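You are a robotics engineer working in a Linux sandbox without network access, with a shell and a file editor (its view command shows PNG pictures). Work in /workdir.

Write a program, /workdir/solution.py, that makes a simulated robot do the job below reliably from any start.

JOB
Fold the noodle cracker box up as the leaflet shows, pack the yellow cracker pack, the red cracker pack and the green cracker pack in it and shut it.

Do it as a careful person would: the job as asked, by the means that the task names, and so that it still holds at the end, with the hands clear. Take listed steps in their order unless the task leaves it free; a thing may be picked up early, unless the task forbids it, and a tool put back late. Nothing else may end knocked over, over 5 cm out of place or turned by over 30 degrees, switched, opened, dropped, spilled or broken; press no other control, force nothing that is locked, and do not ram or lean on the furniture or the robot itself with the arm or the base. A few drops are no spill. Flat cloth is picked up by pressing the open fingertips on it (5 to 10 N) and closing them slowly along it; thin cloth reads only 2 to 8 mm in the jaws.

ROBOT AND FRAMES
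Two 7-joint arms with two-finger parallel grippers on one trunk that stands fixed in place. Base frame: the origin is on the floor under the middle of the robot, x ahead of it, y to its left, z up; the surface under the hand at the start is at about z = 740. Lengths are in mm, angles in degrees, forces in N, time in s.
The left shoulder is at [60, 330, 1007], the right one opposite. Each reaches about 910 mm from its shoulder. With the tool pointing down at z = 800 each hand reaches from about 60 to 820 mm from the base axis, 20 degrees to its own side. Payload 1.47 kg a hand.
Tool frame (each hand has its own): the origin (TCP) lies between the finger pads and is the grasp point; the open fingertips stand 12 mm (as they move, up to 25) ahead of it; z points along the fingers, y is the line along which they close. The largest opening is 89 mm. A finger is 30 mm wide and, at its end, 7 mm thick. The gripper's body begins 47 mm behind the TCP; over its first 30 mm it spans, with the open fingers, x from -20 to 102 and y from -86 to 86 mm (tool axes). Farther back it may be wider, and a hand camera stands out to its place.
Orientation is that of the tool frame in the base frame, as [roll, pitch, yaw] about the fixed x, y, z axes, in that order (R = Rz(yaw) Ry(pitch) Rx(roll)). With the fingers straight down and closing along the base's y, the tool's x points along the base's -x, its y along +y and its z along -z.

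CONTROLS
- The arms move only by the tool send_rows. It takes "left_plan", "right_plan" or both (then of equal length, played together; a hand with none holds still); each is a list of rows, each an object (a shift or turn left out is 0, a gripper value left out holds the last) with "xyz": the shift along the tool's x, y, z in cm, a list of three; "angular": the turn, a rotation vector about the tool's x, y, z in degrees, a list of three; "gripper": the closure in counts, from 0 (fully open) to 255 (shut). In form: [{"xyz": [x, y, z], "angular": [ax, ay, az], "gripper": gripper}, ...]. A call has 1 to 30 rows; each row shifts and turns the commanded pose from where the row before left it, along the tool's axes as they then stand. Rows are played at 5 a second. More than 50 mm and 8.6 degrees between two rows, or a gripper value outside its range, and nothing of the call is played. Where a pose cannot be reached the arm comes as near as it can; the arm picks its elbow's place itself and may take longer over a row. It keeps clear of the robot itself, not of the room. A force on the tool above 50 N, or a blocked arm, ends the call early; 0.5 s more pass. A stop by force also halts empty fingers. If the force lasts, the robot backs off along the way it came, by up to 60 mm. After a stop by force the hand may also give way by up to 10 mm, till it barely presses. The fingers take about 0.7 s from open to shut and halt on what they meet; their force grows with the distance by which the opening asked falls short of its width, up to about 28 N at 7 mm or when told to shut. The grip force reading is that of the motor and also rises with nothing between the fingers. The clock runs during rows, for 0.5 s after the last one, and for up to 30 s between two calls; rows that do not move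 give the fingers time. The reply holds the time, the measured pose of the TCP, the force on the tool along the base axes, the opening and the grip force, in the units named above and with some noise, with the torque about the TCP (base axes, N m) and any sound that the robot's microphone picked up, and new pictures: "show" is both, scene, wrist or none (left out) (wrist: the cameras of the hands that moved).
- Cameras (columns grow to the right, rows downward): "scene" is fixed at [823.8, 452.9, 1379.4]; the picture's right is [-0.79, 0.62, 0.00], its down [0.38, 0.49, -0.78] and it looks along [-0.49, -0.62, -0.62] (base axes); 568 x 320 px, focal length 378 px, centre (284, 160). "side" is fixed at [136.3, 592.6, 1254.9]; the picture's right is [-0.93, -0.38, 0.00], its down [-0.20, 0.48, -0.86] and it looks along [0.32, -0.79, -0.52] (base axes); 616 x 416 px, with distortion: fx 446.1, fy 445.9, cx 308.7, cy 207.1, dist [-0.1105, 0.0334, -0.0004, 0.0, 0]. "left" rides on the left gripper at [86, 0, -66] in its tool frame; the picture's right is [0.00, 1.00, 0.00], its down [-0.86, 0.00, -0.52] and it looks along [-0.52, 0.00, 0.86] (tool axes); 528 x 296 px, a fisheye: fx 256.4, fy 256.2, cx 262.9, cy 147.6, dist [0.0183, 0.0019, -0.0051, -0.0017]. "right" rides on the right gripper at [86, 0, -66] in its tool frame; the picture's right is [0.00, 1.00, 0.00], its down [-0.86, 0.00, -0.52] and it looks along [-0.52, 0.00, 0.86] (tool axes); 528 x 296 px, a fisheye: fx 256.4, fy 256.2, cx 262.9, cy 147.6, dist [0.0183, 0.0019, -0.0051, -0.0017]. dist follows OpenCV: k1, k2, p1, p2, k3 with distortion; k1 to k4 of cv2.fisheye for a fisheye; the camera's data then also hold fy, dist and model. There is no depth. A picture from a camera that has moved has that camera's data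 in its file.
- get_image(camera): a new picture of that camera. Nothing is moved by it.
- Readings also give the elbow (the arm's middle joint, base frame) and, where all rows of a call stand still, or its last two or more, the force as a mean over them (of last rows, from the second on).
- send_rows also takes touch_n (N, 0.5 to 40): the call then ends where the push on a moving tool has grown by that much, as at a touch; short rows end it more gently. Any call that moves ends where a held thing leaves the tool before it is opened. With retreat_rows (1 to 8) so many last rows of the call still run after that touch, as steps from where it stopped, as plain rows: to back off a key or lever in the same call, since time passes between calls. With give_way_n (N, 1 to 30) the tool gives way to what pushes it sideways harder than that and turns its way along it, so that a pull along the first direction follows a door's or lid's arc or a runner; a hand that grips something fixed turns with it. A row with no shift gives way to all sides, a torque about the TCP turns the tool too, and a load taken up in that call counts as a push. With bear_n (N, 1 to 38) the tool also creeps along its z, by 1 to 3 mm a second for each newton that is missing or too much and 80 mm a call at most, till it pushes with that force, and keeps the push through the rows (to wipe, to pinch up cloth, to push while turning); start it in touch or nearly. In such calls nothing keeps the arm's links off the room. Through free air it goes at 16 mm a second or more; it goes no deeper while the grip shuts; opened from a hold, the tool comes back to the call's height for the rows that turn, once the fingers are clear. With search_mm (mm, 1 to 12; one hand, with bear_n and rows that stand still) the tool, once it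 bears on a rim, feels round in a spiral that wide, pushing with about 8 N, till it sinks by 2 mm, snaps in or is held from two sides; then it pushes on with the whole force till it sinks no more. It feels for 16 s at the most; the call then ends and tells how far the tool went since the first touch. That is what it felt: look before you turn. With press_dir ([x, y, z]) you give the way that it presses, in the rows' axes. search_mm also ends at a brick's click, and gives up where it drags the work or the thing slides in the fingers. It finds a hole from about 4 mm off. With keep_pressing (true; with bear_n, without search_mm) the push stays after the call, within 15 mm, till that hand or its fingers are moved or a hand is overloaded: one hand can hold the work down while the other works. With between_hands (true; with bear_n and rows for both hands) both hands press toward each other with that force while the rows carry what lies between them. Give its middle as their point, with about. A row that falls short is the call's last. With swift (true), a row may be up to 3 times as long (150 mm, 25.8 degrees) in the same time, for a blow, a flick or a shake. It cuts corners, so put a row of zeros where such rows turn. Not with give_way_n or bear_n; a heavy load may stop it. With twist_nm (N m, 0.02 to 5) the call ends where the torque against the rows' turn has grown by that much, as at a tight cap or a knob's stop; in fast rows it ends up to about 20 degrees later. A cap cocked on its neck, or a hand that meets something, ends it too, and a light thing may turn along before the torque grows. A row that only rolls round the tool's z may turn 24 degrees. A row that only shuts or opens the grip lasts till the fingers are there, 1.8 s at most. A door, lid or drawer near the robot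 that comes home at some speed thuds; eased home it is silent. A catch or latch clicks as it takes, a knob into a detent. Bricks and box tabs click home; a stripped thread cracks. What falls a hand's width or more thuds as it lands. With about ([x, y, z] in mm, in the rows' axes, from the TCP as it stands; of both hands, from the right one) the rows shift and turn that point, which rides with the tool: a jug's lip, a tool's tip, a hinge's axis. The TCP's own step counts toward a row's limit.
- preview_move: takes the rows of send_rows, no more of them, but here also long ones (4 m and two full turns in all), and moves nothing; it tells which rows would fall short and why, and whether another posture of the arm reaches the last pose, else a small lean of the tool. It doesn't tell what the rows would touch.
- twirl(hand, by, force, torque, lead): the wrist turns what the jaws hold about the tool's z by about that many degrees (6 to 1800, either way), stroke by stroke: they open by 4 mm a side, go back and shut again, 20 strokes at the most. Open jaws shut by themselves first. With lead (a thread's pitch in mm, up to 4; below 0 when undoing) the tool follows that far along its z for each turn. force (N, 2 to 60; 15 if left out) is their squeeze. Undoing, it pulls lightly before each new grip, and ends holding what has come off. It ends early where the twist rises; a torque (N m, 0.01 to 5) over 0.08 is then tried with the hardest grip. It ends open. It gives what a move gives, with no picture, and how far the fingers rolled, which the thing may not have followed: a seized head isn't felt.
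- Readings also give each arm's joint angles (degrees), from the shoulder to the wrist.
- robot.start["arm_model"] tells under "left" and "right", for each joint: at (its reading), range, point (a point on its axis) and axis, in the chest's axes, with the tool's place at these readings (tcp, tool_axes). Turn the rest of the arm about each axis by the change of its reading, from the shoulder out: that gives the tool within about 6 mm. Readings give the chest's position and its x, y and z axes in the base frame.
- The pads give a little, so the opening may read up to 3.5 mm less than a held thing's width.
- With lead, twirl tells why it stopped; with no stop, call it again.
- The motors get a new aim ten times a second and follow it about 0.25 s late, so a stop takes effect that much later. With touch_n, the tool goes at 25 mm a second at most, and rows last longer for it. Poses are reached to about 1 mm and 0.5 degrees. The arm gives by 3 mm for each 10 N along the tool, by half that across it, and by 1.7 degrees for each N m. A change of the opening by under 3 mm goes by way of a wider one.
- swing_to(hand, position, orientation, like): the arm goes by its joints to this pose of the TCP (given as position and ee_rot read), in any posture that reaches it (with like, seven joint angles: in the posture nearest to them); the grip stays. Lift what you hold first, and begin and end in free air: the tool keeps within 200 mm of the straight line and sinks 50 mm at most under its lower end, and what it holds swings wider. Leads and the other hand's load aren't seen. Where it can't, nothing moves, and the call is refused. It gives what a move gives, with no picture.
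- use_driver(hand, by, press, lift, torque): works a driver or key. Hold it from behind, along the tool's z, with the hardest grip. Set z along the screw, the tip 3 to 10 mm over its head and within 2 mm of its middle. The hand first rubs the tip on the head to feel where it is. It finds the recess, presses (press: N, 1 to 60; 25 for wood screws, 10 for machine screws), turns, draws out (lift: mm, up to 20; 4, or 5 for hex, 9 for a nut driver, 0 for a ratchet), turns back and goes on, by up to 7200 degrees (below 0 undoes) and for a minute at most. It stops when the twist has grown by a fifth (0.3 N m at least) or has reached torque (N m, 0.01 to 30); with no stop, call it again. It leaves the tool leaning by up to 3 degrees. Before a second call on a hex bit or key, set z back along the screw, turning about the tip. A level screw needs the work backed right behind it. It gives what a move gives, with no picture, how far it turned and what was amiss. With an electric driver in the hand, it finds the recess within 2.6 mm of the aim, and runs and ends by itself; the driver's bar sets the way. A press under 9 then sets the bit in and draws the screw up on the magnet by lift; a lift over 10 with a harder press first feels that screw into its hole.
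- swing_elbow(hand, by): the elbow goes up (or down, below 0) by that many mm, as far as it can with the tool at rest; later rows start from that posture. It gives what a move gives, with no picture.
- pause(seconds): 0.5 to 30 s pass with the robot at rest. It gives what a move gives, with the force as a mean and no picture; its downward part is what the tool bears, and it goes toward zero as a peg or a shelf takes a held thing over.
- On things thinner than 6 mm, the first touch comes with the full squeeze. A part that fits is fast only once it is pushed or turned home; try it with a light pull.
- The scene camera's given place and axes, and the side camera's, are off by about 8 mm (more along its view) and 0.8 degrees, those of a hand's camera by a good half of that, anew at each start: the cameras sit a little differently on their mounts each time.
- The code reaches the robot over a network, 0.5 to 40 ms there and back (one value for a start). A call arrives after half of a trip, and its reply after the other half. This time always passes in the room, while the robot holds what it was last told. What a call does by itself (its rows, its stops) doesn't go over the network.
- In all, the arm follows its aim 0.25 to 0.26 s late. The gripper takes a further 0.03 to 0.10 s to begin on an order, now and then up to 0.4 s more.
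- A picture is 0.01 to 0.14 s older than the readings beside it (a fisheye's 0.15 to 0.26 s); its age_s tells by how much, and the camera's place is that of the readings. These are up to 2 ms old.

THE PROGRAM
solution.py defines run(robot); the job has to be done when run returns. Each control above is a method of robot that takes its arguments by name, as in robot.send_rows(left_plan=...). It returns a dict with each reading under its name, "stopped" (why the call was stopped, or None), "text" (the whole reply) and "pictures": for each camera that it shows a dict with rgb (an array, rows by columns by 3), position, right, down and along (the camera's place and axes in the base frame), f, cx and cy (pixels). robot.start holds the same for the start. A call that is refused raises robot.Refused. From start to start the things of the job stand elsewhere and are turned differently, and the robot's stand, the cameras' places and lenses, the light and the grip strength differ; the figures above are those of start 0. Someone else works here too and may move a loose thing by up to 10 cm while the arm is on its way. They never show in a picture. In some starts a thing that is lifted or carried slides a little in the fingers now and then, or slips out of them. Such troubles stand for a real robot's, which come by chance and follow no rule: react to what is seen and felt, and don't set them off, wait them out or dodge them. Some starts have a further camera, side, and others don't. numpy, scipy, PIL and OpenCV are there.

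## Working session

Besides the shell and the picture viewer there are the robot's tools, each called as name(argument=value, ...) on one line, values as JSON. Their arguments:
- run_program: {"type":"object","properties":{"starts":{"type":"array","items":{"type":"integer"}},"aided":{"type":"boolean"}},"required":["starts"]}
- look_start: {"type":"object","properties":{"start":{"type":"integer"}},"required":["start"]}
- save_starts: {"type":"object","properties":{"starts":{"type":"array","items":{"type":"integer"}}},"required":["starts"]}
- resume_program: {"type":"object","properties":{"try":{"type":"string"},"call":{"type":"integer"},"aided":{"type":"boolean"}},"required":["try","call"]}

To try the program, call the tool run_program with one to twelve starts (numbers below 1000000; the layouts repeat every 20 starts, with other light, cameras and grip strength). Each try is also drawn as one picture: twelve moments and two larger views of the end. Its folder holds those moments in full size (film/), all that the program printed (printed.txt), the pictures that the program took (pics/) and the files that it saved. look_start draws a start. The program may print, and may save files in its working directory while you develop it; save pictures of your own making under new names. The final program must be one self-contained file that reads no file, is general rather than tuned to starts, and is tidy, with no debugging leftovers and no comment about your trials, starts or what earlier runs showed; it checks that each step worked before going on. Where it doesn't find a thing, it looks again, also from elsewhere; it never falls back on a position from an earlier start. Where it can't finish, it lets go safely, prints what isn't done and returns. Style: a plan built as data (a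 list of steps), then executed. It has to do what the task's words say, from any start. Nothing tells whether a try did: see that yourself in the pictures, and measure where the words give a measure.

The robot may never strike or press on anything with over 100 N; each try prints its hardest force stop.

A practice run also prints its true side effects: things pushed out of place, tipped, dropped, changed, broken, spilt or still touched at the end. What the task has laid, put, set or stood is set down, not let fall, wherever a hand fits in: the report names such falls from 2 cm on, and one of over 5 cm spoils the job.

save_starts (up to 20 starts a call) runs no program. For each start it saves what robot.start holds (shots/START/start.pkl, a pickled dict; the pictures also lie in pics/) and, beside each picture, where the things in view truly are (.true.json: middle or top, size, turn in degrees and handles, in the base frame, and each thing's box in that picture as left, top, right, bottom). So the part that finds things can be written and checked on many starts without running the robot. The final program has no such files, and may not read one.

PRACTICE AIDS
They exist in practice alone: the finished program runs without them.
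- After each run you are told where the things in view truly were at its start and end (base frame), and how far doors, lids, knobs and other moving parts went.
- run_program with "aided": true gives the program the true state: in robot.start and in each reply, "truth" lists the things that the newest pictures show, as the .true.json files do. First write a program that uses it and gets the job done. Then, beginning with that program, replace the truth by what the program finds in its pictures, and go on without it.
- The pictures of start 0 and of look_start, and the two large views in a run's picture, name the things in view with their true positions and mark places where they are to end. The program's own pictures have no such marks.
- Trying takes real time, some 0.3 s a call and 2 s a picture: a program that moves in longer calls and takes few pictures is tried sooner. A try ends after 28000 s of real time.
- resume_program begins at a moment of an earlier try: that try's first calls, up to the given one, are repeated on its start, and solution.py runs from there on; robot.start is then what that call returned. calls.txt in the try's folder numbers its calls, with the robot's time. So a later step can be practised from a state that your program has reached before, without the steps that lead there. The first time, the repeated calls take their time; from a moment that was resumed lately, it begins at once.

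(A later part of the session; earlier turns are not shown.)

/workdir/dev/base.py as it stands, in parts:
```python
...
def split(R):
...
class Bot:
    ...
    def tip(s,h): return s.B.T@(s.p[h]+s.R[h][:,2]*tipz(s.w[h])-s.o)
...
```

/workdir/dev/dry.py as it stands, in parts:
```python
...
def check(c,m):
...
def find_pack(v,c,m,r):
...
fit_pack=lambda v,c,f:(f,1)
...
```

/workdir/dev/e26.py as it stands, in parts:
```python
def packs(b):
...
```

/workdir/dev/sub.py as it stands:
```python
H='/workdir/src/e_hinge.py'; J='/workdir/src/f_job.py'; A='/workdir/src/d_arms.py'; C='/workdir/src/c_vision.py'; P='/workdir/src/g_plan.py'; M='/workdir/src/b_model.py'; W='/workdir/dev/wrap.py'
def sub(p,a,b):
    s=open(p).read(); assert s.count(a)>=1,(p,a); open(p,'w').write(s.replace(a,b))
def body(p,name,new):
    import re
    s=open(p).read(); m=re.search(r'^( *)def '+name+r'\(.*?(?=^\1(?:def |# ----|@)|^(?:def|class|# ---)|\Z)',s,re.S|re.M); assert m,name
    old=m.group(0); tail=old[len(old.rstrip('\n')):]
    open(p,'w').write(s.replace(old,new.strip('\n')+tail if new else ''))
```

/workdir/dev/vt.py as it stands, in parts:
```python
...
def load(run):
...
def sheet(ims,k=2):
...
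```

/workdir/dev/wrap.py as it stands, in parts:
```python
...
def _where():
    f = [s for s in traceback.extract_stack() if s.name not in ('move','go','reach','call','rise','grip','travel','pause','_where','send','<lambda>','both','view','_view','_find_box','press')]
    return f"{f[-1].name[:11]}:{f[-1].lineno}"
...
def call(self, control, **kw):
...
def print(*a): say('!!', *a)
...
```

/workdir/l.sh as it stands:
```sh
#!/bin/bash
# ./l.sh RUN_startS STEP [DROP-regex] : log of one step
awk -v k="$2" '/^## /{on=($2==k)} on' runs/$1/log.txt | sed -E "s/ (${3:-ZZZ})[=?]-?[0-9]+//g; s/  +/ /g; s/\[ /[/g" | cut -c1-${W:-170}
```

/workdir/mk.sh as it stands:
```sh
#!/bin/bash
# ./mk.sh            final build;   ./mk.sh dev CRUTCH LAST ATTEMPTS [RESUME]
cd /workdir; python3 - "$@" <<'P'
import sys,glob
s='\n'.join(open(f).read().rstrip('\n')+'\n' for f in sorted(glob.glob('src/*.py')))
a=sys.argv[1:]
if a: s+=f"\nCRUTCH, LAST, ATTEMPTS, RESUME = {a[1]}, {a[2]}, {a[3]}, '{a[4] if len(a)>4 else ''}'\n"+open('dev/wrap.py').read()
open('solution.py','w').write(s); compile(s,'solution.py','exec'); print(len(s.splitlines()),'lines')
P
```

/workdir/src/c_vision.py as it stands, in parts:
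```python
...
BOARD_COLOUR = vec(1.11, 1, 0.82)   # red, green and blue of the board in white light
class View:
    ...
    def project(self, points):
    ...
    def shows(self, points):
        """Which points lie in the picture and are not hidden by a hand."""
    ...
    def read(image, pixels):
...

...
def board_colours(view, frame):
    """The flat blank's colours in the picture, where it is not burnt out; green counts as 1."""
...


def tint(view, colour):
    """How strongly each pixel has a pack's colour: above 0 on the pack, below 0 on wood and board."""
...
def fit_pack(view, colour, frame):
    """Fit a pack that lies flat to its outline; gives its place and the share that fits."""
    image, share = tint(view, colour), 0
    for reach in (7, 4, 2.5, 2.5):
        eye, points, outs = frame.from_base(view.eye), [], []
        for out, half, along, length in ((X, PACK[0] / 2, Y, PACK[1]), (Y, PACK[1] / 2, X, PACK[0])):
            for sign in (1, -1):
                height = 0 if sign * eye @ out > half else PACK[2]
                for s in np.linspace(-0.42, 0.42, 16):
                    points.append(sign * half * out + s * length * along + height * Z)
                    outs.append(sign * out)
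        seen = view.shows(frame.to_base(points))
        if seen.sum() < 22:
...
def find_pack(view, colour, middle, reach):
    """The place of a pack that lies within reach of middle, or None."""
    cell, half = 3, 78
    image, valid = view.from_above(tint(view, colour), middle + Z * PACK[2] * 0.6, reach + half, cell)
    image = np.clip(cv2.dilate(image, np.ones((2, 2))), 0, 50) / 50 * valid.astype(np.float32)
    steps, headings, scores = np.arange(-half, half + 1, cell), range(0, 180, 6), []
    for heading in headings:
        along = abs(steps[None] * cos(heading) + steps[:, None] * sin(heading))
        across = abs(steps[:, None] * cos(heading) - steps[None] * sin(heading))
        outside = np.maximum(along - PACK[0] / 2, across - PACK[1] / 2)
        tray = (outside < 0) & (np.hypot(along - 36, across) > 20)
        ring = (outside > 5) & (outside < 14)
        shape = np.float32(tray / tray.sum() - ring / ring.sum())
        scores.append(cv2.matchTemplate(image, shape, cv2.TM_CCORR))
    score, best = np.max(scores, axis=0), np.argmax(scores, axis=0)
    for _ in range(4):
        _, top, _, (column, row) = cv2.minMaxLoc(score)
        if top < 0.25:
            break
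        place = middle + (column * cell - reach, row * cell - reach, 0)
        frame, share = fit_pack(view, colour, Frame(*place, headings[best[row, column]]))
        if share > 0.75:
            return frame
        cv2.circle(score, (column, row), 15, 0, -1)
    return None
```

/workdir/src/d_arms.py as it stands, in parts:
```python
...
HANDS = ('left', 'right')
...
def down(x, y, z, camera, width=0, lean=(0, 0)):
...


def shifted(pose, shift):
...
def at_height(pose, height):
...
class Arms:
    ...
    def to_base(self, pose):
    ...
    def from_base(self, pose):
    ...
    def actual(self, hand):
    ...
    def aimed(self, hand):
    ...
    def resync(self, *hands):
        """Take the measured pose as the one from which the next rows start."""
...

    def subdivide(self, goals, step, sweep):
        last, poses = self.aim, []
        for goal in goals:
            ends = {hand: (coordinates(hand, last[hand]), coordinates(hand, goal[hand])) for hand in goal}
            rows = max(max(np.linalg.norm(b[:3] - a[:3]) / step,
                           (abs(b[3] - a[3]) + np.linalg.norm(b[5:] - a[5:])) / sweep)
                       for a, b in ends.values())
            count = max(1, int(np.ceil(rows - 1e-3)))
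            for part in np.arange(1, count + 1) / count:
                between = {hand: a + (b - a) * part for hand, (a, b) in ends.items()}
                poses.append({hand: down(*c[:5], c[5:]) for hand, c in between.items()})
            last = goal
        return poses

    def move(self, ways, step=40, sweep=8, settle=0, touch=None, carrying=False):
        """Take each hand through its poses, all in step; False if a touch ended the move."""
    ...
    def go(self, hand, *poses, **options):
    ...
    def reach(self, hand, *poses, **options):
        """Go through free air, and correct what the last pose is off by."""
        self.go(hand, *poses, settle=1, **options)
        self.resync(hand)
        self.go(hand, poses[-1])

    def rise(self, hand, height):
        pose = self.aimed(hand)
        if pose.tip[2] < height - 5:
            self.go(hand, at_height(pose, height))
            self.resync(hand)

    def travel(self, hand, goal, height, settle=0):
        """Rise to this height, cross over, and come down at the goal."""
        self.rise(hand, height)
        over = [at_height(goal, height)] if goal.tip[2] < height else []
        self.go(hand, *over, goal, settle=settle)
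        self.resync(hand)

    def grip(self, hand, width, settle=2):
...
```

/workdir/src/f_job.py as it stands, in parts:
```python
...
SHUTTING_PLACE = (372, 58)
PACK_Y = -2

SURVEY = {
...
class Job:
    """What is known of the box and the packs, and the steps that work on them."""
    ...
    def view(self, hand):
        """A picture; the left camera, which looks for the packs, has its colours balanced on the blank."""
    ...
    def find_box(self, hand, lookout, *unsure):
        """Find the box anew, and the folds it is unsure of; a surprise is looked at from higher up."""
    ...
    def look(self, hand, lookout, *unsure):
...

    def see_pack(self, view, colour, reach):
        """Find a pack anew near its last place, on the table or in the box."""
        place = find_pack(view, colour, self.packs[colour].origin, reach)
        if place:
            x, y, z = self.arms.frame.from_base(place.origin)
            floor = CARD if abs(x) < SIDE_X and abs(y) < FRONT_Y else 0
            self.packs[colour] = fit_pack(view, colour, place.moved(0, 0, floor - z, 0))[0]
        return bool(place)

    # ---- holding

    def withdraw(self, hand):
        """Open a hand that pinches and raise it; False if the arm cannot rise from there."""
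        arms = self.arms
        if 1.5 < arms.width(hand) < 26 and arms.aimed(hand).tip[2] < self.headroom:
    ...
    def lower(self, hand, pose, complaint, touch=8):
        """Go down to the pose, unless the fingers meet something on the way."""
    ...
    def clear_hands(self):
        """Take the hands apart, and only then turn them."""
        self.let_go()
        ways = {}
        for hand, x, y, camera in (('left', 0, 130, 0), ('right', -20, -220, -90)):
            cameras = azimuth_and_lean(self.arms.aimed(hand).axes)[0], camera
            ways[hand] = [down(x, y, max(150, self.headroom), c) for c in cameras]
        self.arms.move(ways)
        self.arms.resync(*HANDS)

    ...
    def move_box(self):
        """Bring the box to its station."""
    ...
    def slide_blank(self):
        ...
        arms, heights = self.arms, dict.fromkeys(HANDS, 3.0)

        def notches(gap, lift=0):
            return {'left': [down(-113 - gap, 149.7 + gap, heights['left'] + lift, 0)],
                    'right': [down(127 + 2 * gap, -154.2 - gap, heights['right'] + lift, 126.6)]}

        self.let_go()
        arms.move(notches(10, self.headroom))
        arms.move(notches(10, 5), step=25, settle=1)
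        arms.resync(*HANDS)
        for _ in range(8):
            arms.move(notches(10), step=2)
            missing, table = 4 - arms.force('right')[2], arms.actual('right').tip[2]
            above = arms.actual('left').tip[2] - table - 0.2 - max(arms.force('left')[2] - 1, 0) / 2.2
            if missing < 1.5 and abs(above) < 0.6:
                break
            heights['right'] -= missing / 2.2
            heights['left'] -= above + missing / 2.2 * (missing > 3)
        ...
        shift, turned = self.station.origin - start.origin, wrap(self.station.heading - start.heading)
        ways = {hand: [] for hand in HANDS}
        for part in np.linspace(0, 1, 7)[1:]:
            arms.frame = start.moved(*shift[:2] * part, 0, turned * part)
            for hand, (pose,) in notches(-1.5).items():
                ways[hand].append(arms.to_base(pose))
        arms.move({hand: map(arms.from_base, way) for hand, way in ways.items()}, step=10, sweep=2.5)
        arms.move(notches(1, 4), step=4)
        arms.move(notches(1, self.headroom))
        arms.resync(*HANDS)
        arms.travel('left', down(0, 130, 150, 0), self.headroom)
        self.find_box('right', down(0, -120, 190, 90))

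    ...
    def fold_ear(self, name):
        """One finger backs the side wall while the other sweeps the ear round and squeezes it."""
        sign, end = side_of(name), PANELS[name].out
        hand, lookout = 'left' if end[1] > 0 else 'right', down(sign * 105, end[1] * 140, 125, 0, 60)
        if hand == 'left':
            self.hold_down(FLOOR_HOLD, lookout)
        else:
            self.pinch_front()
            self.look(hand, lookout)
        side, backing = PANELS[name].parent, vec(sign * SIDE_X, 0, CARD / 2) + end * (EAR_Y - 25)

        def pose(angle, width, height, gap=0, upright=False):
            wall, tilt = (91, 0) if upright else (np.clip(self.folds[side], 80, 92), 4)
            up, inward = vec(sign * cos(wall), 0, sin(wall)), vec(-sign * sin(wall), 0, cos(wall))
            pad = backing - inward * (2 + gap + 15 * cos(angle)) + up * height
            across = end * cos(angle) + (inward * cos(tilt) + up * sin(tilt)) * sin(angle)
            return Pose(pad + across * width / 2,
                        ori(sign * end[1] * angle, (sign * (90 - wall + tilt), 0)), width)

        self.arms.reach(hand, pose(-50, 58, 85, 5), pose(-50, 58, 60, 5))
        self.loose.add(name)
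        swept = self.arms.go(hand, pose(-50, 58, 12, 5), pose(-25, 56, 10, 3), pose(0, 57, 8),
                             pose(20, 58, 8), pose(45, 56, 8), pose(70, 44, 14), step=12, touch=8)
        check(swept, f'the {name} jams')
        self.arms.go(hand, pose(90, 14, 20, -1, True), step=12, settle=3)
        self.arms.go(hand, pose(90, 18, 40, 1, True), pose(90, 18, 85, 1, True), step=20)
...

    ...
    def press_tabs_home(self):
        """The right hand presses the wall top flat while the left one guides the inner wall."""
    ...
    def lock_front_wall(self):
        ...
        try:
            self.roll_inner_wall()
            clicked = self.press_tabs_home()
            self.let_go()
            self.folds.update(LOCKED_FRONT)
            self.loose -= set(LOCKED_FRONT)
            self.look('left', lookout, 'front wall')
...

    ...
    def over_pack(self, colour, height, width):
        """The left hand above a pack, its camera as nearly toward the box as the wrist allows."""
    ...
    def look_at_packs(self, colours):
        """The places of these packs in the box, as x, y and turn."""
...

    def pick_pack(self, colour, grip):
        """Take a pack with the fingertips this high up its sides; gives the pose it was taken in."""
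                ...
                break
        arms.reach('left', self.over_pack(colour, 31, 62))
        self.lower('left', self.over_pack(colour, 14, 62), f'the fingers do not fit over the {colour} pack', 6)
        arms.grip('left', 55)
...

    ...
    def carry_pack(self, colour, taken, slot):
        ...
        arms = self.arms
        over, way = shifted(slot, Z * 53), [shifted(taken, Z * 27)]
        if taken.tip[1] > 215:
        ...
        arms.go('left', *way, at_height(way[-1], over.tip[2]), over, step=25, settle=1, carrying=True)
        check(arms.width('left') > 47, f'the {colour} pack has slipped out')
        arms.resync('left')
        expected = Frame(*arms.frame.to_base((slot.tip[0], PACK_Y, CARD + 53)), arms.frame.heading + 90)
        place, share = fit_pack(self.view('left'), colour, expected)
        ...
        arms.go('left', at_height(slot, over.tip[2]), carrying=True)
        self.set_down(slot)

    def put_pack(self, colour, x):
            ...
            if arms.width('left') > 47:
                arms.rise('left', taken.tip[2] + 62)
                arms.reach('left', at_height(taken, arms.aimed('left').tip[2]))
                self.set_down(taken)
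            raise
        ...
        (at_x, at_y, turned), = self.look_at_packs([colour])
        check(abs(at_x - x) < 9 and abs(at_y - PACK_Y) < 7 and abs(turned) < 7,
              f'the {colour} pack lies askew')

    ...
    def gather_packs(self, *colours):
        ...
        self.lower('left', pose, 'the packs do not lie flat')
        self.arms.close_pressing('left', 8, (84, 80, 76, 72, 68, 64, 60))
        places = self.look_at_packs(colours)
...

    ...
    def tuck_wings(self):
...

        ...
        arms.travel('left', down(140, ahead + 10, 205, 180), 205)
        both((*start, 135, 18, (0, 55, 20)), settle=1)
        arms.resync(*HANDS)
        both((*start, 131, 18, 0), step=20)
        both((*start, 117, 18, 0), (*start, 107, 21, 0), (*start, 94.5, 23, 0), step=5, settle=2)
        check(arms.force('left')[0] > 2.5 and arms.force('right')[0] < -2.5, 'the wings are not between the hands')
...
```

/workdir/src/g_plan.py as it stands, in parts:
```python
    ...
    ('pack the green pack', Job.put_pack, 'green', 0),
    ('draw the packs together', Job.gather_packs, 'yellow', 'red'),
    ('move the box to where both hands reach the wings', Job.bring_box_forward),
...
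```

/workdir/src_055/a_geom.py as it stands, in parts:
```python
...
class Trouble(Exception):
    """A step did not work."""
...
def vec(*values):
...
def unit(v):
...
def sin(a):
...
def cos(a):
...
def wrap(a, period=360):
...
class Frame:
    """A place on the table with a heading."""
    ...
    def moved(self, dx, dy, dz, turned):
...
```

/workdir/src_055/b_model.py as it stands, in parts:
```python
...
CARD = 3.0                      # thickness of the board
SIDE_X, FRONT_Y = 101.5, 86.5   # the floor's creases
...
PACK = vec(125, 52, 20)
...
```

```bash
cd /workdir; ls runs | tail -30
```

```text
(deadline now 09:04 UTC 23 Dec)
flap 172+4s -> rest 100; wing 159+3s -> 93. reverse bending >14deg loses set. 033 call 340 = wings 93/97 + flap 100, flat. Pushing the lid corner with virgin BW folds LID only (BW 16). -> raise BW by pinching the near wing.
wing pinch raise works (e21; BW rest 36). box shoots away if unbraced at phi=65 -> L must press on front wall's top corner all the way. 036 call 360 = BW creased, R behind lid, L pinching
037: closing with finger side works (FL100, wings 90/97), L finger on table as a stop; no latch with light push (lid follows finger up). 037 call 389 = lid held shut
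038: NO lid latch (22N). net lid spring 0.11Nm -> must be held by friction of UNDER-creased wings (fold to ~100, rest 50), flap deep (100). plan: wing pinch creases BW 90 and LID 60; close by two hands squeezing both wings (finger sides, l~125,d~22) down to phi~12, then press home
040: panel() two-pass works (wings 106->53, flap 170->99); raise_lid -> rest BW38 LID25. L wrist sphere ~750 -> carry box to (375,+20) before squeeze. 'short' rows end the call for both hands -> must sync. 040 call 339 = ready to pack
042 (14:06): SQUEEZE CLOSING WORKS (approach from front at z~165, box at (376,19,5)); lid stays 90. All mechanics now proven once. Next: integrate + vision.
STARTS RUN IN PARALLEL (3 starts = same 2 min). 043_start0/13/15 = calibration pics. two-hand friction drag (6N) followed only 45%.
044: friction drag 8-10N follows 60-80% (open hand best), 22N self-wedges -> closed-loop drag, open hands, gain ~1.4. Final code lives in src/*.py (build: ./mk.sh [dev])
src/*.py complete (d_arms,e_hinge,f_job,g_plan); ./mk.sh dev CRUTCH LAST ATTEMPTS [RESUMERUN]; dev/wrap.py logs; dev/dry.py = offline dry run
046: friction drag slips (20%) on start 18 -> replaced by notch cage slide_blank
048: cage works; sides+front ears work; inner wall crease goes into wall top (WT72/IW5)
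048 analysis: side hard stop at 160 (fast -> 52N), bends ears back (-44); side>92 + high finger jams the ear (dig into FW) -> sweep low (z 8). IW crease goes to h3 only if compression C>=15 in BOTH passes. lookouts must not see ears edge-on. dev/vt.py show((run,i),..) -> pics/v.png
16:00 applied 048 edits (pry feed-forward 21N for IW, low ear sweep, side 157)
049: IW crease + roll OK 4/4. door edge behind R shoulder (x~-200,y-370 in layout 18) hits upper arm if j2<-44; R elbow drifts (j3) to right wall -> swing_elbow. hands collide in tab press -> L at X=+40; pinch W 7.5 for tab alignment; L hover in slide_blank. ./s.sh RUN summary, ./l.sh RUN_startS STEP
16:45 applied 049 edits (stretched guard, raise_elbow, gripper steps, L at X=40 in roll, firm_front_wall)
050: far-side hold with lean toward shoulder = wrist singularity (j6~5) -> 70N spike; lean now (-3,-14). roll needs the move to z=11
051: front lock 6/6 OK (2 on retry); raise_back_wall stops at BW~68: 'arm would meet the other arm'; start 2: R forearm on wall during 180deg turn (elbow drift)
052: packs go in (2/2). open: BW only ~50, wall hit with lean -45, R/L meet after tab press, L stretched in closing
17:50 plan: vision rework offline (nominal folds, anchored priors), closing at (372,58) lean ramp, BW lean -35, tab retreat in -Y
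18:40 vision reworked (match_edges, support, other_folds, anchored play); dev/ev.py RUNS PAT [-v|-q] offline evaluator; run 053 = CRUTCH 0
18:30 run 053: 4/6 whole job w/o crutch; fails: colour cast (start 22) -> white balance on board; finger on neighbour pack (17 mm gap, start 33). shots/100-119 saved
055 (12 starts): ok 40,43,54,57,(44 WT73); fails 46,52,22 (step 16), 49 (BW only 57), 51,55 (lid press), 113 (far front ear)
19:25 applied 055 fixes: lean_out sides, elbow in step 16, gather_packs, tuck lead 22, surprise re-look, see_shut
053_start22
053_start25
053_start27
053_start30
053_start33
053_start38
055_start113
055_start22
055_start40
055_start43
055_start44
055_start46
055_start49
055_start51
055_start52
055_start54
055_start55
055_start57
056_start113
056_start21
056_start22
056_start28
056_start36
056_start39
056_start46
056_start49
056_start51
056_start52
056_start54
056_start55
```

```bash
cd /workdir; cp -r src src_056; cat dev/evp.py; W=200 ./l.sh 056_start21 21 'NBE|FBE|NW|FWG|FL|WT' | head -30; W=200 ./l.sh 056_start21 20 'NBE|FBE|NW|FWG|FL|WT|BW|LID' | head -70
```

```text
exec(open('/workdir/dev/col.py').read().split("if __name__")[0])
def test(tag,v,T,packs,cast=None,quiet=False):
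    if cast is not None:
        p=dict(v.picture); p['rgb']=np.clip(np.asarray(p['rgb'])*cast,0,255); v=View(v.hand,p,v.blobs,None)
    b=[BOARD_COLOUR]*10+list(board_colours(v,T)); v.gains=BOARD_COLOUR/np.median(b,axis=0)
    out=[];n=0
    for c,f in packs.items():
        cs=f.to_base([(x,y,20) for x in(-62,0,62) for y in (-26,26)]); vis=v.shows(cs).all()
        g=find_pack(v,c,vec(450,80,740),330); n+=vis
        if g is None:
            if vis: out.append(c+' missed')
        elif np.linalg.norm((g.origin-f.origin)[:2])>16 or abs(wrap(g.heading-f.heading,180))>5: out.append(f'{c} WRONG {(g.origin-f.origin)[:2]}')
    if out: print(tag,v.gains,out)
    return n,len(out)
cast=eval(sys.argv[1]) if len(sys.argv)>1 else None
tot=np.zeros(2)
for s,st,T,packs in shots():
    tot+=test(f'{s}',View('left',st['pictures']['left'],[(st['pictures']['left']['position']+0,0)][:0],None),T,packs,cast)
for run in ['053_start22','053_start33','053_start25','053_start27','053_start30','053_start38']:
    for d in load(run)[:4]:
        if d['hand']=='left': tot+=test(f"{run} V{d['i']}",d['view'],d['T'],{c:Frame(*p) for c,(p,t) in d['tpacks'].items()},cast)
print(tot)
## 21 draw the packs together call 619 t 826 frame [399.9 -120.1 740. ] 5.3 box[1.1 0. ]-0 BW=32 LID?20
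620 828 find_box:1008 L[-1.5 -0.6 239.9] F[0.4 -0.1 -0.4] w70 box[1.1 0. ]-0 BW?32 LID=20
621 830 find_box:1008 L[23.4 82.1 239.3] F[-0. -1.6 -0.4] w64 box[1.1 0. ]-0 BW=32 LID=20
622 832 find_box:1008 L[31.2 110.7 134.3] F[-0.1 0.1 -0.2] w64 box[1.1 0. ]-0 BW?32 LID=20
 V72 l share 0.97 n253 0.2s err[-1.2 -1.1]0.4 BW32 LID20(20)
624 835 look_at_pac:1457 L[8.8 26. 127.1] F[0.1 -0.6 -0.2] w68 box[1.2 1.1]-0 BW?32 LID=20
625 836 look_at_pac:1457 L[0.9 -3.2 124.5] F[-0.3 0.8 -0.2] w68 box[1.2 1.1]-0 BW=32 LID?20
 V73 fit yellow at[-66.8 0.4 3. ] err[-0.9 1.7 0. ]-0.2 tilt0 share 1.00
 V73 fit red at[67.7 -0.2 3. ] err[-0.1 -1.7 0. ]0.0 tilt0 share 1.00
627 837 gather_pack:1553 L[-0.5 -2.4 60.5] F[-0.1 0.4 -0.1] w88 box[1.2 1.1]-0 BW=32 LID?20
628 838 gather_pack:1553 L[0.9 -2.7 60.4] F[-0. -1.3 0.1] w88 box[1.2 1.1]-0 BW=32 LID?20
629 840 lower:1084 L[0.6 -2.7 26.2] F[-0.6 -1.1 0. ] w88 box[1.2 1.1]-0 BW=32 LID?20
630 846 close_press:779 L[-0.3 -3.9 22.8] F[-0.6 1.8 8.9] w61 box[1.1 0.1]-0 BW=32 LID?20
631 847 look_at_pac:1457 L[-0.1 -2.7 106.4] F[0.1 -0. -0.7] w60 box[1.1 0.1]-0 BW=32 LID?20
632 848 look_at_pac:1457 L[-1.4 -2.4 124.3] F[0.4 -0.4 0. ] w70 box[1.1 0.1]-0 BW=32 LID?20
 V74 fit yellow at[-53.6 -1.2 3. ] err[-0.2 1.4 0. ]-0.8 tilt0 share 0.91
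 V74 fit red at[67. -0.8 3. ] err[0.6 -0.3 0. ]0.4 tilt0 share 0.97
!! Could not draw the packs together: a pack lies in the way of a wing.
634 849 withdraw:1066 L[-1.4 -4. 238.8] F[0.2 -0.1 -0.1] w70 box[1.1 0.1]-0 BW?32 LID=20
635 852 clear_hands:1093 L[0.5 132. 241.2] F[0.2 0.6 -0.3] w0 R[-20. -219.8 240. ] F[-0.4 -0.1 0.1] w0 box[1.1 0.1]-0 BW=32 LID=20
636 853 clear_hands:1093 L[0.5 131.5 241.2] F[0.2 -0.9 0.7] w0 R[-20. -219.8 240. ] F[-0. -0.2 0.2] w0 box[1.1 0.1]-0 BW=32 LID=20
637 855 find_box:1008 L[30.9 81.2 190.3] F[-0.3 -0.2 1.1] w60 box[1.1 0.1]-0 BW?32 LID=20
 V75 l share 0.93 n233 1.5s err[-0.6 -0.5]0.3 BW32 LID*20(20)
639 857 find_box:1008 L[29.8 82.2 239.7] F[0.4 -0.2 0.4] w60 box[0.6 0.5]-0 BW=32 LID=20
640 859 find_box:1008 L[29.9 108.5 135.1] F[-0.6 -0.9 0.4] w60 box[0.6 0.5]-0 BW?32 LID=20
 V76 l share 0.95 n257 0.3s err[-1.7 0.3]0.3 BW31 LID20(20)
642 861 look_at_pac:1457 L[7.1 25.1 126.3] F[0.6 0. 0. ] w68 box[1.7 -0.3]-0 BW?32 LID=20
643 863 look_at_pac:1457 L[-0.7 -2.5 122.9] F[-0.7 -0.4 0.6] w68 box[1.7 -0.3]-0 BW=32 LID?20
 V77 fit yellow at[-53.6 -2. 3. ] err[-0.6 2. 0. ]-0.2 tilt0 share 0.92
 V77 fit red at[67. -1.4 3. ] err[0.9 -1. 0. ]0.3 tilt0 share 0.97
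## 20 pack the green pack call 592 t 794 frame [400.1 -121.2 740. ] 5.3 box[1. 1.1]-0
593 796 withdraw:1066 L[0.8 -3. 239.7] F[0.5 -0.1 -1.4] w70 box[1. 1.1]-0
594 798 clear_hands:1093 L[0.3 131.1 240.1] F[-0.1 0.3 -0.4] w0 R[-21. -219.8 239.2] F[-0.7 0.1 0.1] w0 box[1. 1.1]-0
595 800 clear_hands:1093 L[-0. 130.3 240.3] F[-0.6 0.3 -0.1] w0 R[-20.9 -219.8 239.2] F[-0.4 -0.1 -0.2] w0 box[1. 1.1]-0
596 801 find_box:1008 L[28.6 111.6 133.7] F[0.2 0.5 0.8] w62 box[1. 1.1]-0
 V67 l share 0.93 n230 0.3s err[-1.1 -0. ]0.3 BW31 LID20(20)
598 804 pick_pack:1470 L[97.1 134.3 136.3] F[0. 0.4 0.4] w62 box[1.1 0. ]-0
599 806 pick_pack:1470 L[165.2 157.6 137.5] F[-0.7 -0. -0.6] w62 box[1.1 0. ]-0
600 807 pick_pack:1470 L[182.1 164.4 138.2] F[0.1 -0.2 -0.6] w62 box[1.1 0. ]-0
 V68 fit green at[181.2 165.5 0. ] err[0.3 -1. 0. ]0.4 tilt0 share 0.98
602 808 pick_pack:1470 L[181.1 165.6 53.9] F[0.5 0.1 0.5] w62 box[1.1 0. ]-0
 V69 fit green at[181.4 165.6 0. ] err[0.1 -0.8 0. ]0.2 tilt0 share 0.92
604 809 pick_pack:1479 L[181. 165. 30.9] F[0.7 -1.5 -0.9] w62 box[1.1 0. ]-0
605 810 pick_pack:1479 L[181.6 165.8 30.9] F[-0.3 -0.8 0.3] w62 box[1.1 0. ]-0
606 811 lower:1084 L[182.1 167.4 12.7] F[-0.9 0.8 -1.4] w62 box[1.1 0. ]-0
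607 812 pick_pack:1481 L[182.5 166.7 13.9] F[0. -0.1 0.1] w55 box[1.1 0. ]-0
608 813 pick_pack:1482 L[182.4 166.7 10.3] F[-0.3 -0.6 0.2] w55 box[1.1 0. ]-0
609 814 pick_pack:1483 L[182.2 166.7 12.3] F[0.2 0.1 -0.2] w52 box[1.1 0. ]-0
610 818 carry_pack:1506 L[0.6 -3. 67.4] F[0.8 -0.2 0.6] w52 box[1.1 0. ]-0
 V70 fit green at[-0.5 -4.5 56. ] err[0.5 -1.2 -1. ]0.5 tilt0 share 0.98
612 819 carry_pack:1514 L[1. 1. 68.] F[-0.1 0.4 -0.6] w52 box[1.1 0. ]-0
613 821 set_down:1493 L[-1. 0.6 22.2] F[0.8 -0.1 0.8] w52 box[1.1 0. ]-0
614 822 set_down:1495 L[-0. 1.5 15.3] F[-0.1 -0.3 1.1] w52 box[1.1 0. ]-0
615 824 set_down:1496 L[0.4 1.7 15.1] F[0.2 1.1 2.7] w57 box[1.1 0. ]-0
616 825 set_down:1497 L[-0.4 2. 70.5] F[0.1 0.4 -0.5] w57 box[1.1 0. ]-0
617 825 look_at_pac:1457 L[-0.1 1. 110. ] F[-0.2 -0.4 0. ] w57 box[1.1 0. ]-0
618 826 look_at_pac:1457 L[0.4 -1.6 126.2] F[-0.9 0.8 -0.4] w70 box[1.1 0. ]-0
 V71 fit green at[-0.8 -0.6 3. ] err[0.7 -0.8 0. ]0.6 tilt0 share 1.00
```

```bash
cd /workdir; cat > /tmp/e1.py <<'E'
exec(open('/workdir/dev/sub.py').read())
# 1 ear descent
sub(J,"pad = backing - inward * (2 + gap + 15 * cos(angle)) + up * height","pad = backing - inward * (2 + gap + 15 * cos(angle) + 9 * max(-sin(angle), 0)) + up * height")
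sub(J,"self.arms.reach(hand, pose(-50, 58, 85, 5), pose(-50, 58, 60, 5))","self.arms.reach(hand, pose(-50, 58, 85, 7), pose(-50, 58, 60, 7))")
sub(J,"pose(-50, 58, 12, 5), pose(-25, 56, 10, 3)","pose(-50, 58, 12, 7), pose(-25, 56, 10, 4)")
# 2 gather
body(A,'close_pressing','''
    def drag(self, hand, force, shift):
        """Bear on something with the fingertips and draw it along."""
        count = int(np.linalg.norm(shift) / 2) + 1
        step = {'xyz': (self.aimed(hand).axes.T @ shift / 10 / count).tolist()}
        self.call('send_rows', **{f'{hand}_plan': [{}] * 5 + [step] * count + [{}] * 2}, bear_n=force)
        self.resync(hand)
''')
body(J,'gather_packs','''
    def arrange_packs(self, *colours):
        """Draw the packs together in the middle of the box, out of the way of the wings and the flap."""
        arms = self.arms
        self.look('left', down(30, 110, 135, 0, 62))
        for last in (False, False, False, True):
            places = np.array(self.look_at_packs(colours))[:, :2]
            shifts = [(x, PACK_Y) for x in (0, -PACK_PITCH, PACK_PITCH)] - places
            if np.all(abs(shifts) < (8 if last else 4)):
                return
            check(not last, 'the packs cannot be drawn into their places')
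            for (x, y), shift in zip(places, np.clip(shifts, -24, 24)):
                if max(abs(shift)) > 3:
                    pose = down(np.clip(x, -58, 58), y, CARD + PACK[2] + 2.5, -90)
                    arms.reach('left', at_height(pose, 60))
                    self.lower('left', pose, 'the packs do not lie flat')
                    arms.drag('left', 5, vec(*shift, 0) + 1.5 * unit(vec(*shift, 0)))
                    arms.rise('left', 60)
            self.find_box('left', down(30, 110, 135, 0, 62))
''')
sub(J,"PACK_Y = -2\n","PACK_Y, PACK_PITCH = -2, 55     # where the packs are to lie in the box\n")
sub(P,"('draw the packs together', Job.gather_packs, 'yellow', 'red'),","('draw the packs together', Job.arrange_packs, 'green', 'yellow', 'red'),")
sub(J,"check(abs(at_x - x) < 9 and abs(at_y - PACK_Y) < 7 and abs(turned) < 7,","check(abs(at_x - x) < 10 and abs(at_y - PACK_Y) < 14 and abs(turned) < 7,")
# 3 pack vision
sub(C,"    for reach in (7, 4, 2.5, 2.5):\n        eye, points, outs","    wide = np.clip(12 * view.picture['f'] / np.linalg.norm(view.eye - frame.origin), 7, 18)\n    for reach in (wide, 6, 4, 2.5, 2.5):\n        eye, points, outs")
sub(C,"if share > 0.75:\n            return frame","if share > 0.7:\n            return frame")
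body(J,'see_pack','''
    def see_pack(self, view, colour, reach):
        """Find a pack anew at or near its last place, on the table or in the box."""
        place, share = fit_pack(view, colour, self.packs[colour])
        if share < 0.85:
            place = find_pack(view, colour, self.packs[colour].origin, reach) or (share > 0.7 and place)
        if place:
            floor = CARD * self.in_box(place) - self.arms.frame.from_base(place.origin)[2]
            self.packs[colour] = fit_pack(view, colour, place.moved(0, 0, floor, 0))[0]
        return bool(place)

    def in_box(self, pack):
        return np.all(abs(self.arms.frame.from_base(pack.origin)[:2]) < (SIDE_X, FRONT_Y))
''')
# 4 carry
body(J,'set_down','''
    def set_down(self, pose, leeway):
        """Lower what the left hand holds till it lies, within this of the pose, and let go of it."""
        arms = self.arms
        if arms.go('left', shifted(pose, Z * 6), touch=8, carrying=True):
            arms.go('left', shifted(pose, -Z), step=2, touch=4, carrying=True)
        check(arms.actual('left').tip[2] < pose.tip[2] + leeway, 'the pack does not go in')
        arms.grip('left', 57, settle=3)
        arms.rise('left', 70)
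''')
sub(J,"over, way = shifted(slot, Z * 53), [shifted(taken, Z * 27)]","over, way = shifted(slot, Z * 62), [shifted(taken, Z * 34)]")
sub(J,"(slot.tip[0], PACK_Y, CARD + 53)","(slot.tip[0], PACK_Y, CARD + 62)")
sub(J,"        self.set_down(slot)\n","        self.set_down(slot, 15)\n")
sub(J,"arms.rise('left', taken.tip[2] + 62)","arms.rise('left', taken.tip[2] + 70)")
sub(J,"self.set_down(taken)","self.set_down(taken, np.inf)")
# 5 pick
sub(J,"""        arms.reach('left', self.over_pack(colour, 31, 62))
        self.lower(""","""        self.clear_of_pack(colour)
        arms.reach('left', self.over_pack(colour, 55, 62))
        self.lower(""")
sub(J,"    def pick_pack(self",'''    def clear_of_pack(self, colour):
        """Take the box away from a pack that lies too close beside it for the fingers."""
        pack, frame = self.packs[colour], self.arms.frame
        fingers = frame.from_base(pack.to_base([(x, y, 0) for x in (-15, 15) for y in (-50, 50)]))
        if not self.in_box(pack) and np.any(np.all(abs(fingers[:, :2]) < (SIDE_X + 5, FRONT_Y + 5), axis=1)):
            self.station = frame.moved(*35 * unit((frame.origin - pack.origin)[:2]), 0, 0)
            self.move_box()
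            raise Trouble(f'the {colour} pack lay too close to the box')

    def pick_pack(self''')
# 6 lag
sub(A,"    def subdivide(self",'''    def settle(self, *hands):
        """Resync hands in free air, once they have caught up with their aim."""
        if any(np.linalg.norm(self.actual(hand).tip - self.aimed(hand).tip) > 3 for hand in hands):
            self.call('send_rows', **{f'{hand}_plan': [{}] for hand in hands})
        self.resync(*hands)

    def subdivide(self''')
sub(A,"""        self.go(hand, *poses, settle=1, **options)
        self.resync(hand)""","""        self.go(hand, *poses, settle=1, **options)
        self.settle(hand)""")
sub(A,"""            self.go(hand, at_height(pose, height))
            self.resync(hand)""","""            self.go(hand, at_height(pose, height))
            self.settle(hand)""")
sub(A,"""        self.go(hand, *over, goal, settle=settle)
        self.resync(hand)""","""        self.go(hand, *over, goal, settle=settle)
        self.settle(hand)""")
sub(J,"""        self.arms.move(ways)
        self.arms.resync(*HANDS)""","""        self.arms.move(ways)
        self.arms.settle(*HANDS)""")
sub(J,"""step=25, settle=1)
        arms.resync(*HANDS)""","""step=25, settle=1)
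        arms.settle(*HANDS)""")
sub(J,"""        arms.move(notches(1, self.headroom))
        arms.resync(*HANDS)""","""        arms.move(notches(1, self.headroom))
        arms.settle(*HANDS)""")
sub(J,"""has slipped out')
        arms.resync('left')""","""has slipped out')
        arms.settle('left')""")
sub(J,"""(0, 55, 20)), settle=1)
        arms.resync(*HANDS)""","""(0, 55, 20)), settle=1)
        arms.settle(*HANDS)""")
# 7 tuck
sub(J,"94.5, 23","93, 23")
# 8 no click
sub(J,"""            clicked = self.press_tabs_home()
""","""            clicked = self.press_tabs_home()
            if not clicked:
                self.arms.grip('left', 70)
""")
E
python3 /tmp/e1.py; sed -i "s/'pause','_where'/'pause','settle','_where'/" dev/wrap.py; ./mk.sh; grep -n "settle=" src/*.py | wc -l; python3 dev/evp.py | tail -8; python3 dev/dry.py 0 | grep -v '(check)' | tail -20
```

```text
1719 lines
36
104 [1.03 1.   0.96] ['red WRONG [ 7.22 47.5 ]']
[70.  1.]
   48s fold up the near side {'right': (146, 307)}
   IK turn in the near back ear right [ 249. -202.  774.] err 0.0 [ 35. -24.   0. 180.  -5.  22.  84.]
   26s turn in the near back ear {'right': (140, 298)}
   IK crease the near wing right [ 299. -326.  765.] err 0.0 [  1. -19.   0. 179.   1.  15.  85.]
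   close crease the near wing 136
   42s crease the near wing {'right': (144, 355)}
   close crease the flap 136
0 time 865 calls 582 pics 82
```

```bash
cd /workdir; sed -i 's/def settle(self/def catch_up(self/; s/\.settle(/.catch_up(/' src/*.py; sed -i "s/'pause','settle',/'pause','catch_up',/" dev/wrap.py; ./mk.sh; cat dev/col.py | head -30; cat dev/vt.py | head -40
```

```text
1719 lines
exec(open('/workdir/dev/vt.py').read())
import json,os
def shots():
    for s in sorted(int(x) for x in os.listdir('/workdir/shots')):
        st=pickle.load(open(f'/workdir/shots/{s}/start.pkl','rb'))
        th={}
        for cam in ('scene','side','right','left'):
            f=f'/workdir/shots/{s}/pics/000_{cam}.true.json'
            if os.path.exists(f):
                for t in json.load(open(f))['things']: th.setdefault(t['name'],t)
        b=th['noodle cracker box']; T=Frame(*b['centre'][:2],740,b['yaw']%360-180)
        packs={c:Frame(*th[c+' cracker pack']['centre'][:2],740,th[c+' cracker pack']['yaw']) for c in PACK_COLOURS if c+' cracker pack' in th}
        yield s,st,T,packs
def sample(v,pts):
    ok=v.shows(pts); px=v.project(pts)[ok]
    return v.rgb[np.int32(px[:,1]+.5),np.int32(px[:,0]+.5)]
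if __name__=='__main__':
  for s,st,T,packs in shots():
    line=f'{s:3d}'
    for hand in ('left','right'):
        v=View(hand,st['pictures'][hand],[],None)
        g=np.array([(x,y,3) for x in range(-90,91,10) for y in range(-250,170,10)],float)
        c=sample(v,T.to_base(g))
        if len(c): m=np.median(c,0); line+=f' {hand[0]} n{len(c):3d} G{m[1]:4.0f} r/g {m[0]/m[1]:.2f} b/g {m[2]/m[1]:.2f} sat{np.mean(c.max(1)>250):.2f}'
    gaps=[]
    for a in packs:
        pts=[packs[a].to_base([(x,sg*26,0) for x in (-15,0,15)]) for sg in (1,-1)]
        for p in pts:
            d=999
            for b in packs:
import sys,pickle,glob,time
exec(''.join(open('/workdir/src/'+f).read() for f in ('a_geom.py','b_model.py','c_vision.py')))
np.set_printoptions(suppress=True,precision=2,linewidth=200)
def load(run):
    "views of runs/<run>: dicts with view, F (believed frame), T (true frame), tf (true folds)"
    out=pickle.load(open(glob.glob(f'/workdir/runs/{run}')[0]+'/log.pkl','rb'))['views']
    for i,d in enumerate(out):
        p=dict(d['picture']); p['rgb']=cv2.imdecode(p['rgb'],1); d['view']=View(d['hand'],p,d['blobs'],d['mount']); d['i']=i; d['run']=run
        d['F']=Frame(*d['frame']); d['T']=d['tframe'] and Frame(*d['tframe'][:2],d['frame'][2],d['tframe'][3]); d['tf']={**d['folds'],**d['tfolds']}
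    return out
def draw(v,fr,folds,sc=1.5,text='',dots=True):
    im=cv2.resize(v.picture['rgb'],None,fx=sc,fy=sc,interpolation=cv2.INTER_CUBIC)
    e=match_edges(v,fr,folds,2.5)
    for p,o,k,u in zip(e.pixels,e.offsets,e.found,e.outer) if dots else (): cv2.circle(im,tuple(int(round(a*4)) for a in (p+0.5)*sc-0.5),5,((0,255,0) if u else (0,200,255)) if abs(o)<1.5 and k else (255,0,0) if u else (255,0,255),-1,cv2.LINE_AA,2)
    cv2.putText(im,text,(5,18),0,0.6,(0,255,255),2)
    return im
def sheet(ims,k=2):
    while len(ims)%k: ims.append(ims[0]*0)
    cv2.imwrite('/workdir/pics/v.png',np.vstack([np.hstack(ims[i:i+k]) for i in range(0,len(ims),k)])[...,::-1])
def show(*items,sc=1.4,k=2,dots=True):
    ims=[]; C={}
    for run,i in items:
        d=C.setdefault(run,None) or load(run); C[run]=d; d=d[i]
        f=fit_box([d['view']],d['T'],d['tf'],{},reaches=(4,2.5,2.5))
        ims.append(draw(d['view'],f.frame,d['tf'],sc,f'{run} V{i}',dots))
    sheet(ims,k)
```

```bash
cd /workdir; cat > dev/evs.py <<'E'
# see_pack on all logged pack views (tracking mode), with the expected place perturbed
exec(open('/workdir/dev/col.py').read().split("if __name__")[0])
rng=np.random.default_rng(1); tot=0; errs=[]
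def see(view,colour,last,reach):
    place, share = fit_pack(view, colour, last)
    if share < 0.85:
        place = find_pack(view, colour, last.origin, reach) or (share > 0.7 and place)
    return place and fit_pack(view,colour,place)[0]
for run in sorted(glob.glob('/workdir/runs/'+sys.argv[1]+'_*')):
    run=run.split('/')[-1]; ds=load(run); b=[BOARD_COLOUR]*10
    for d in ds:
        if d['hand']!='left': continue
        if not any(d['folds'].values()): b+=list(board_colours(d['view'],d['F']))
        d['view'].gains=BOARD_COLOUR/np.median(b,axis=0)
        if not d['where'].startswith(('pick_pack','look_at','see_pack','carry')): continue
        v=d['view']
        for c,(p,t) in d['tpacks'].items():
            f=Frame(*p)
            if t>3: continue
            cs=f.to_base([(x,y,20) for x in(-50,0,50) for y in (-20,20)])
            if v.shows(cs).sum()<4 or np.linalg.norm((f.origin-v.eye)[:2])>150: continue
            for s in (3,10,30):
                a=rng.uniform(0,360); last=f.moved(s*cos(a),s*sin(a),0,rng.normal()*s/5)
                g=see(v,c,last,120); tot+=1
                if not g: print(run,d['i'],d['where'],c,s,'none',v.shows(cs).sum()); continue
                e=f.from_base(g.origin)[:2]; errs.append(e)
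                if np.abs(e).max()>4 or abs(wrap(g.heading-f.heading,180))>3: print(run,d['i'],d['where'],c,s,'WRONG',e,wrap(g.heading-f.heading,180).round(1))
print(tot,np.std(errs,0))
E
python3 dev/evs.py '05[56]' | tail -50
```

```text
055_start49 72 carry_pack:1466 yellow 3 WRONG [-49.45   2.09] 0.1
055_start49 72 carry_pack:1466 yellow 10 WRONG [-49.45   2.08] 0.1
055_start49 72 carry_pack:1466 yellow 30 WRONG [-49.46   2.08] 0.1
055_start51 59 pick_pack:1427 red 3 WRONG [-48.87   0.8 ] -0.9
055_start51 59 pick_pack:1427 red 10 WRONG [-48.88   0.79] -0.9
055_start51 59 pick_pack:1427 red 30 WRONG [-48.88   0.79] -0.9
055_start51 61 pick_pack:1427 red 3 WRONG [-47.81   0.42] -1.4
055_start51 61 pick_pack:1427 red 10 WRONG [-47.82   0.42] -1.4
055_start51 61 pick_pack:1427 red 30 WRONG [-47.8    0.42] -1.5
055_start51 74 carry_pack:1466 red 3 none 4
055_start51 74 carry_pack:1466 red 10 none 4
055_start51 74 carry_pack:1466 red 30 none 4
055_start54 79 carry_pack:1466 yellow 3 none 4
055_start54 79 carry_pack:1466 yellow 10 none 4
055_start54 79 carry_pack:1466 yellow 30 none 4
055_start54 79 carry_pack:1466 red 3 none 4
055_start54 79 carry_pack:1466 red 10 none 4
055_start54 79 carry_pack:1466 red 30 none 4
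055_start55 64 carry_pack:1466 red 3 WRONG [-47.71   0.25] 0.0
055_start55 64 carry_pack:1466 red 10 WRONG [-47.72   0.26] 0.0
055_start55 64 carry_pack:1466 red 30 WRONG [-47.71   0.26] 0.0
055_start55 72 carry_pack:1466 yellow 3 none 5
055_start55 72 carry_pack:1466 yellow 10 none 5
055_start55 72 carry_pack:1466 yellow 30 none 5
055_start57 51 pick_pack:1427 yellow 3 WRONG [-10.19   3.26] -0.4
055_start57 51 pick_pack:1427 yellow 10 WRONG [-10.19   3.26] -0.4
055_start57 51 pick_pack:1427 yellow 30 WRONG [-10.19   3.26] -0.4
055_start57 69 carry_pack:1466 red 3 none 4
055_start57 69 carry_pack:1466 red 10 none 4
055_start57 69 carry_pack:1466 red 30 none 4
056_start21 54 carry_pack:1510 yellow 30 none 4
056_start21 58 pick_pack:1471 red 3 WRONG [49.92 -1.38] -0.6
056_start21 58 pick_pack:1471 red 10 WRONG [49.92 -1.38] -0.6
056_start21 58 pick_pack:1471 red 30 WRONG [49.92 -1.38] -0.6
056_start21 70 carry_pack:1510 yellow 3 none 4
056_start21 70 carry_pack:1510 yellow 10 none 4
056_start21 70 carry_pack:1510 yellow 30 none 4
056_start21 70 carry_pack:1510 red 30 none 4
056_start51 79 pick_pack:1471 red 3 WRONG [-49.09   1.27] -1.4
056_start51 79 pick_pack:1471 red 10 WRONG [-49.1    1.26] -1.4
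056_start51 79 pick_pack:1471 red 30 WRONG [-49.1    1.26] -1.4
056_start51 88 pick_pack:1471 green 3 WRONG [ 21.6  -44.03] 7.7
056_start51 88 pick_pack:1471 green 10 WRONG [ 21.6  -44.02] 7.7
056_start51 88 pick_pack:1471 green 30 WRONG [ 21.59 -44.03] 7.7
056_start51 91 pick_pack:1471 green 30 WRONG [-47.72   0.69] 0.3
056_start51 94 carry_pack:1510 yellow 3 none 4
056_start51 94 carry_pack:1510 yellow 10 none 4
056_start51 94 carry_pack:1510 yellow 30 none 4
056_start51 94 carry_pack:1510 red 30 none 5
768 [9.7  2.97]
```

```bash
cd /workdir; cat > dev/vp.py <<'E'
exec(open('/workdir/dev/col.py').read().split("if __name__")[0])
def gains(ds):
    b=[BOARD_COLOUR]*10
    for d in ds:
        if d['hand']=='left' and not any(d['folds'].values()): b+=list(board_colours(d['view'],d['F']))
    return BOARD_COLOUR/np.median(b,axis=0)
def outline(im,v,f,col):
    for z in (0,20):
        pts=f.to_base([(x,y,z) for x,y in [(t,-26) for t in np.linspace(-62.5,62.5,9)]+[(t,26) for t in np.linspace(62.5,-62.5,9)]])
        cv2.polylines(im,[np.int32(v.project(pts))],True,col,1)
ims=[]
for a in sys.argv[1:]:
    run,i,c=a.split(':'); ds=load(run); d=ds[int(i)]; v=d['view']; v.gains=gains(ds)
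    f=Frame(*d['tpacks'][c][0]); im=v.picture['rgb'].copy(); outline(im,v,f,(0,255,255))
    g,s=fit_pack(v,c,f); print(a,'from truth',f.from_base(g.origin),s)
    h=find_pack(v,c,f.origin,120)
    if h: outline(im,v,h,(255,0,255)); print(' find',f.from_base(h.origin),fit_pack(v,c,h)[1])
    t=np.uint8(np.clip(tint(v,c)+70,0,255)); ims+=[im,cv2.merge([t]*3)]
sheet(ims,2)
E
python3 dev/vp.py 055_start51:59:red 056_start21:58:red 055_start57:51:yellow 056_start51:88:green
```

```text
055_start51:59:red from truth [0.98 0.24 0.  ] 0.7
 find [-48.88   0.8    0.  ] 0.7954545454545454
056_start21:58:red from truth [ 0.19 -1.08  0.  ] 0.6666666666666666
 find [49.92 -1.38  0.  ] 0.8181818181818182
055_start57:51:yellow from truth [-10.2    3.25   0.  ] 1.0
 find [-10.19   3.26   0.  ] 1.0
056_start51:88:green from truth [-26.99   4.93   0.  ] 0.12
 find [ 21.6  -44.03   0.  ] 0.9814814814814815
```

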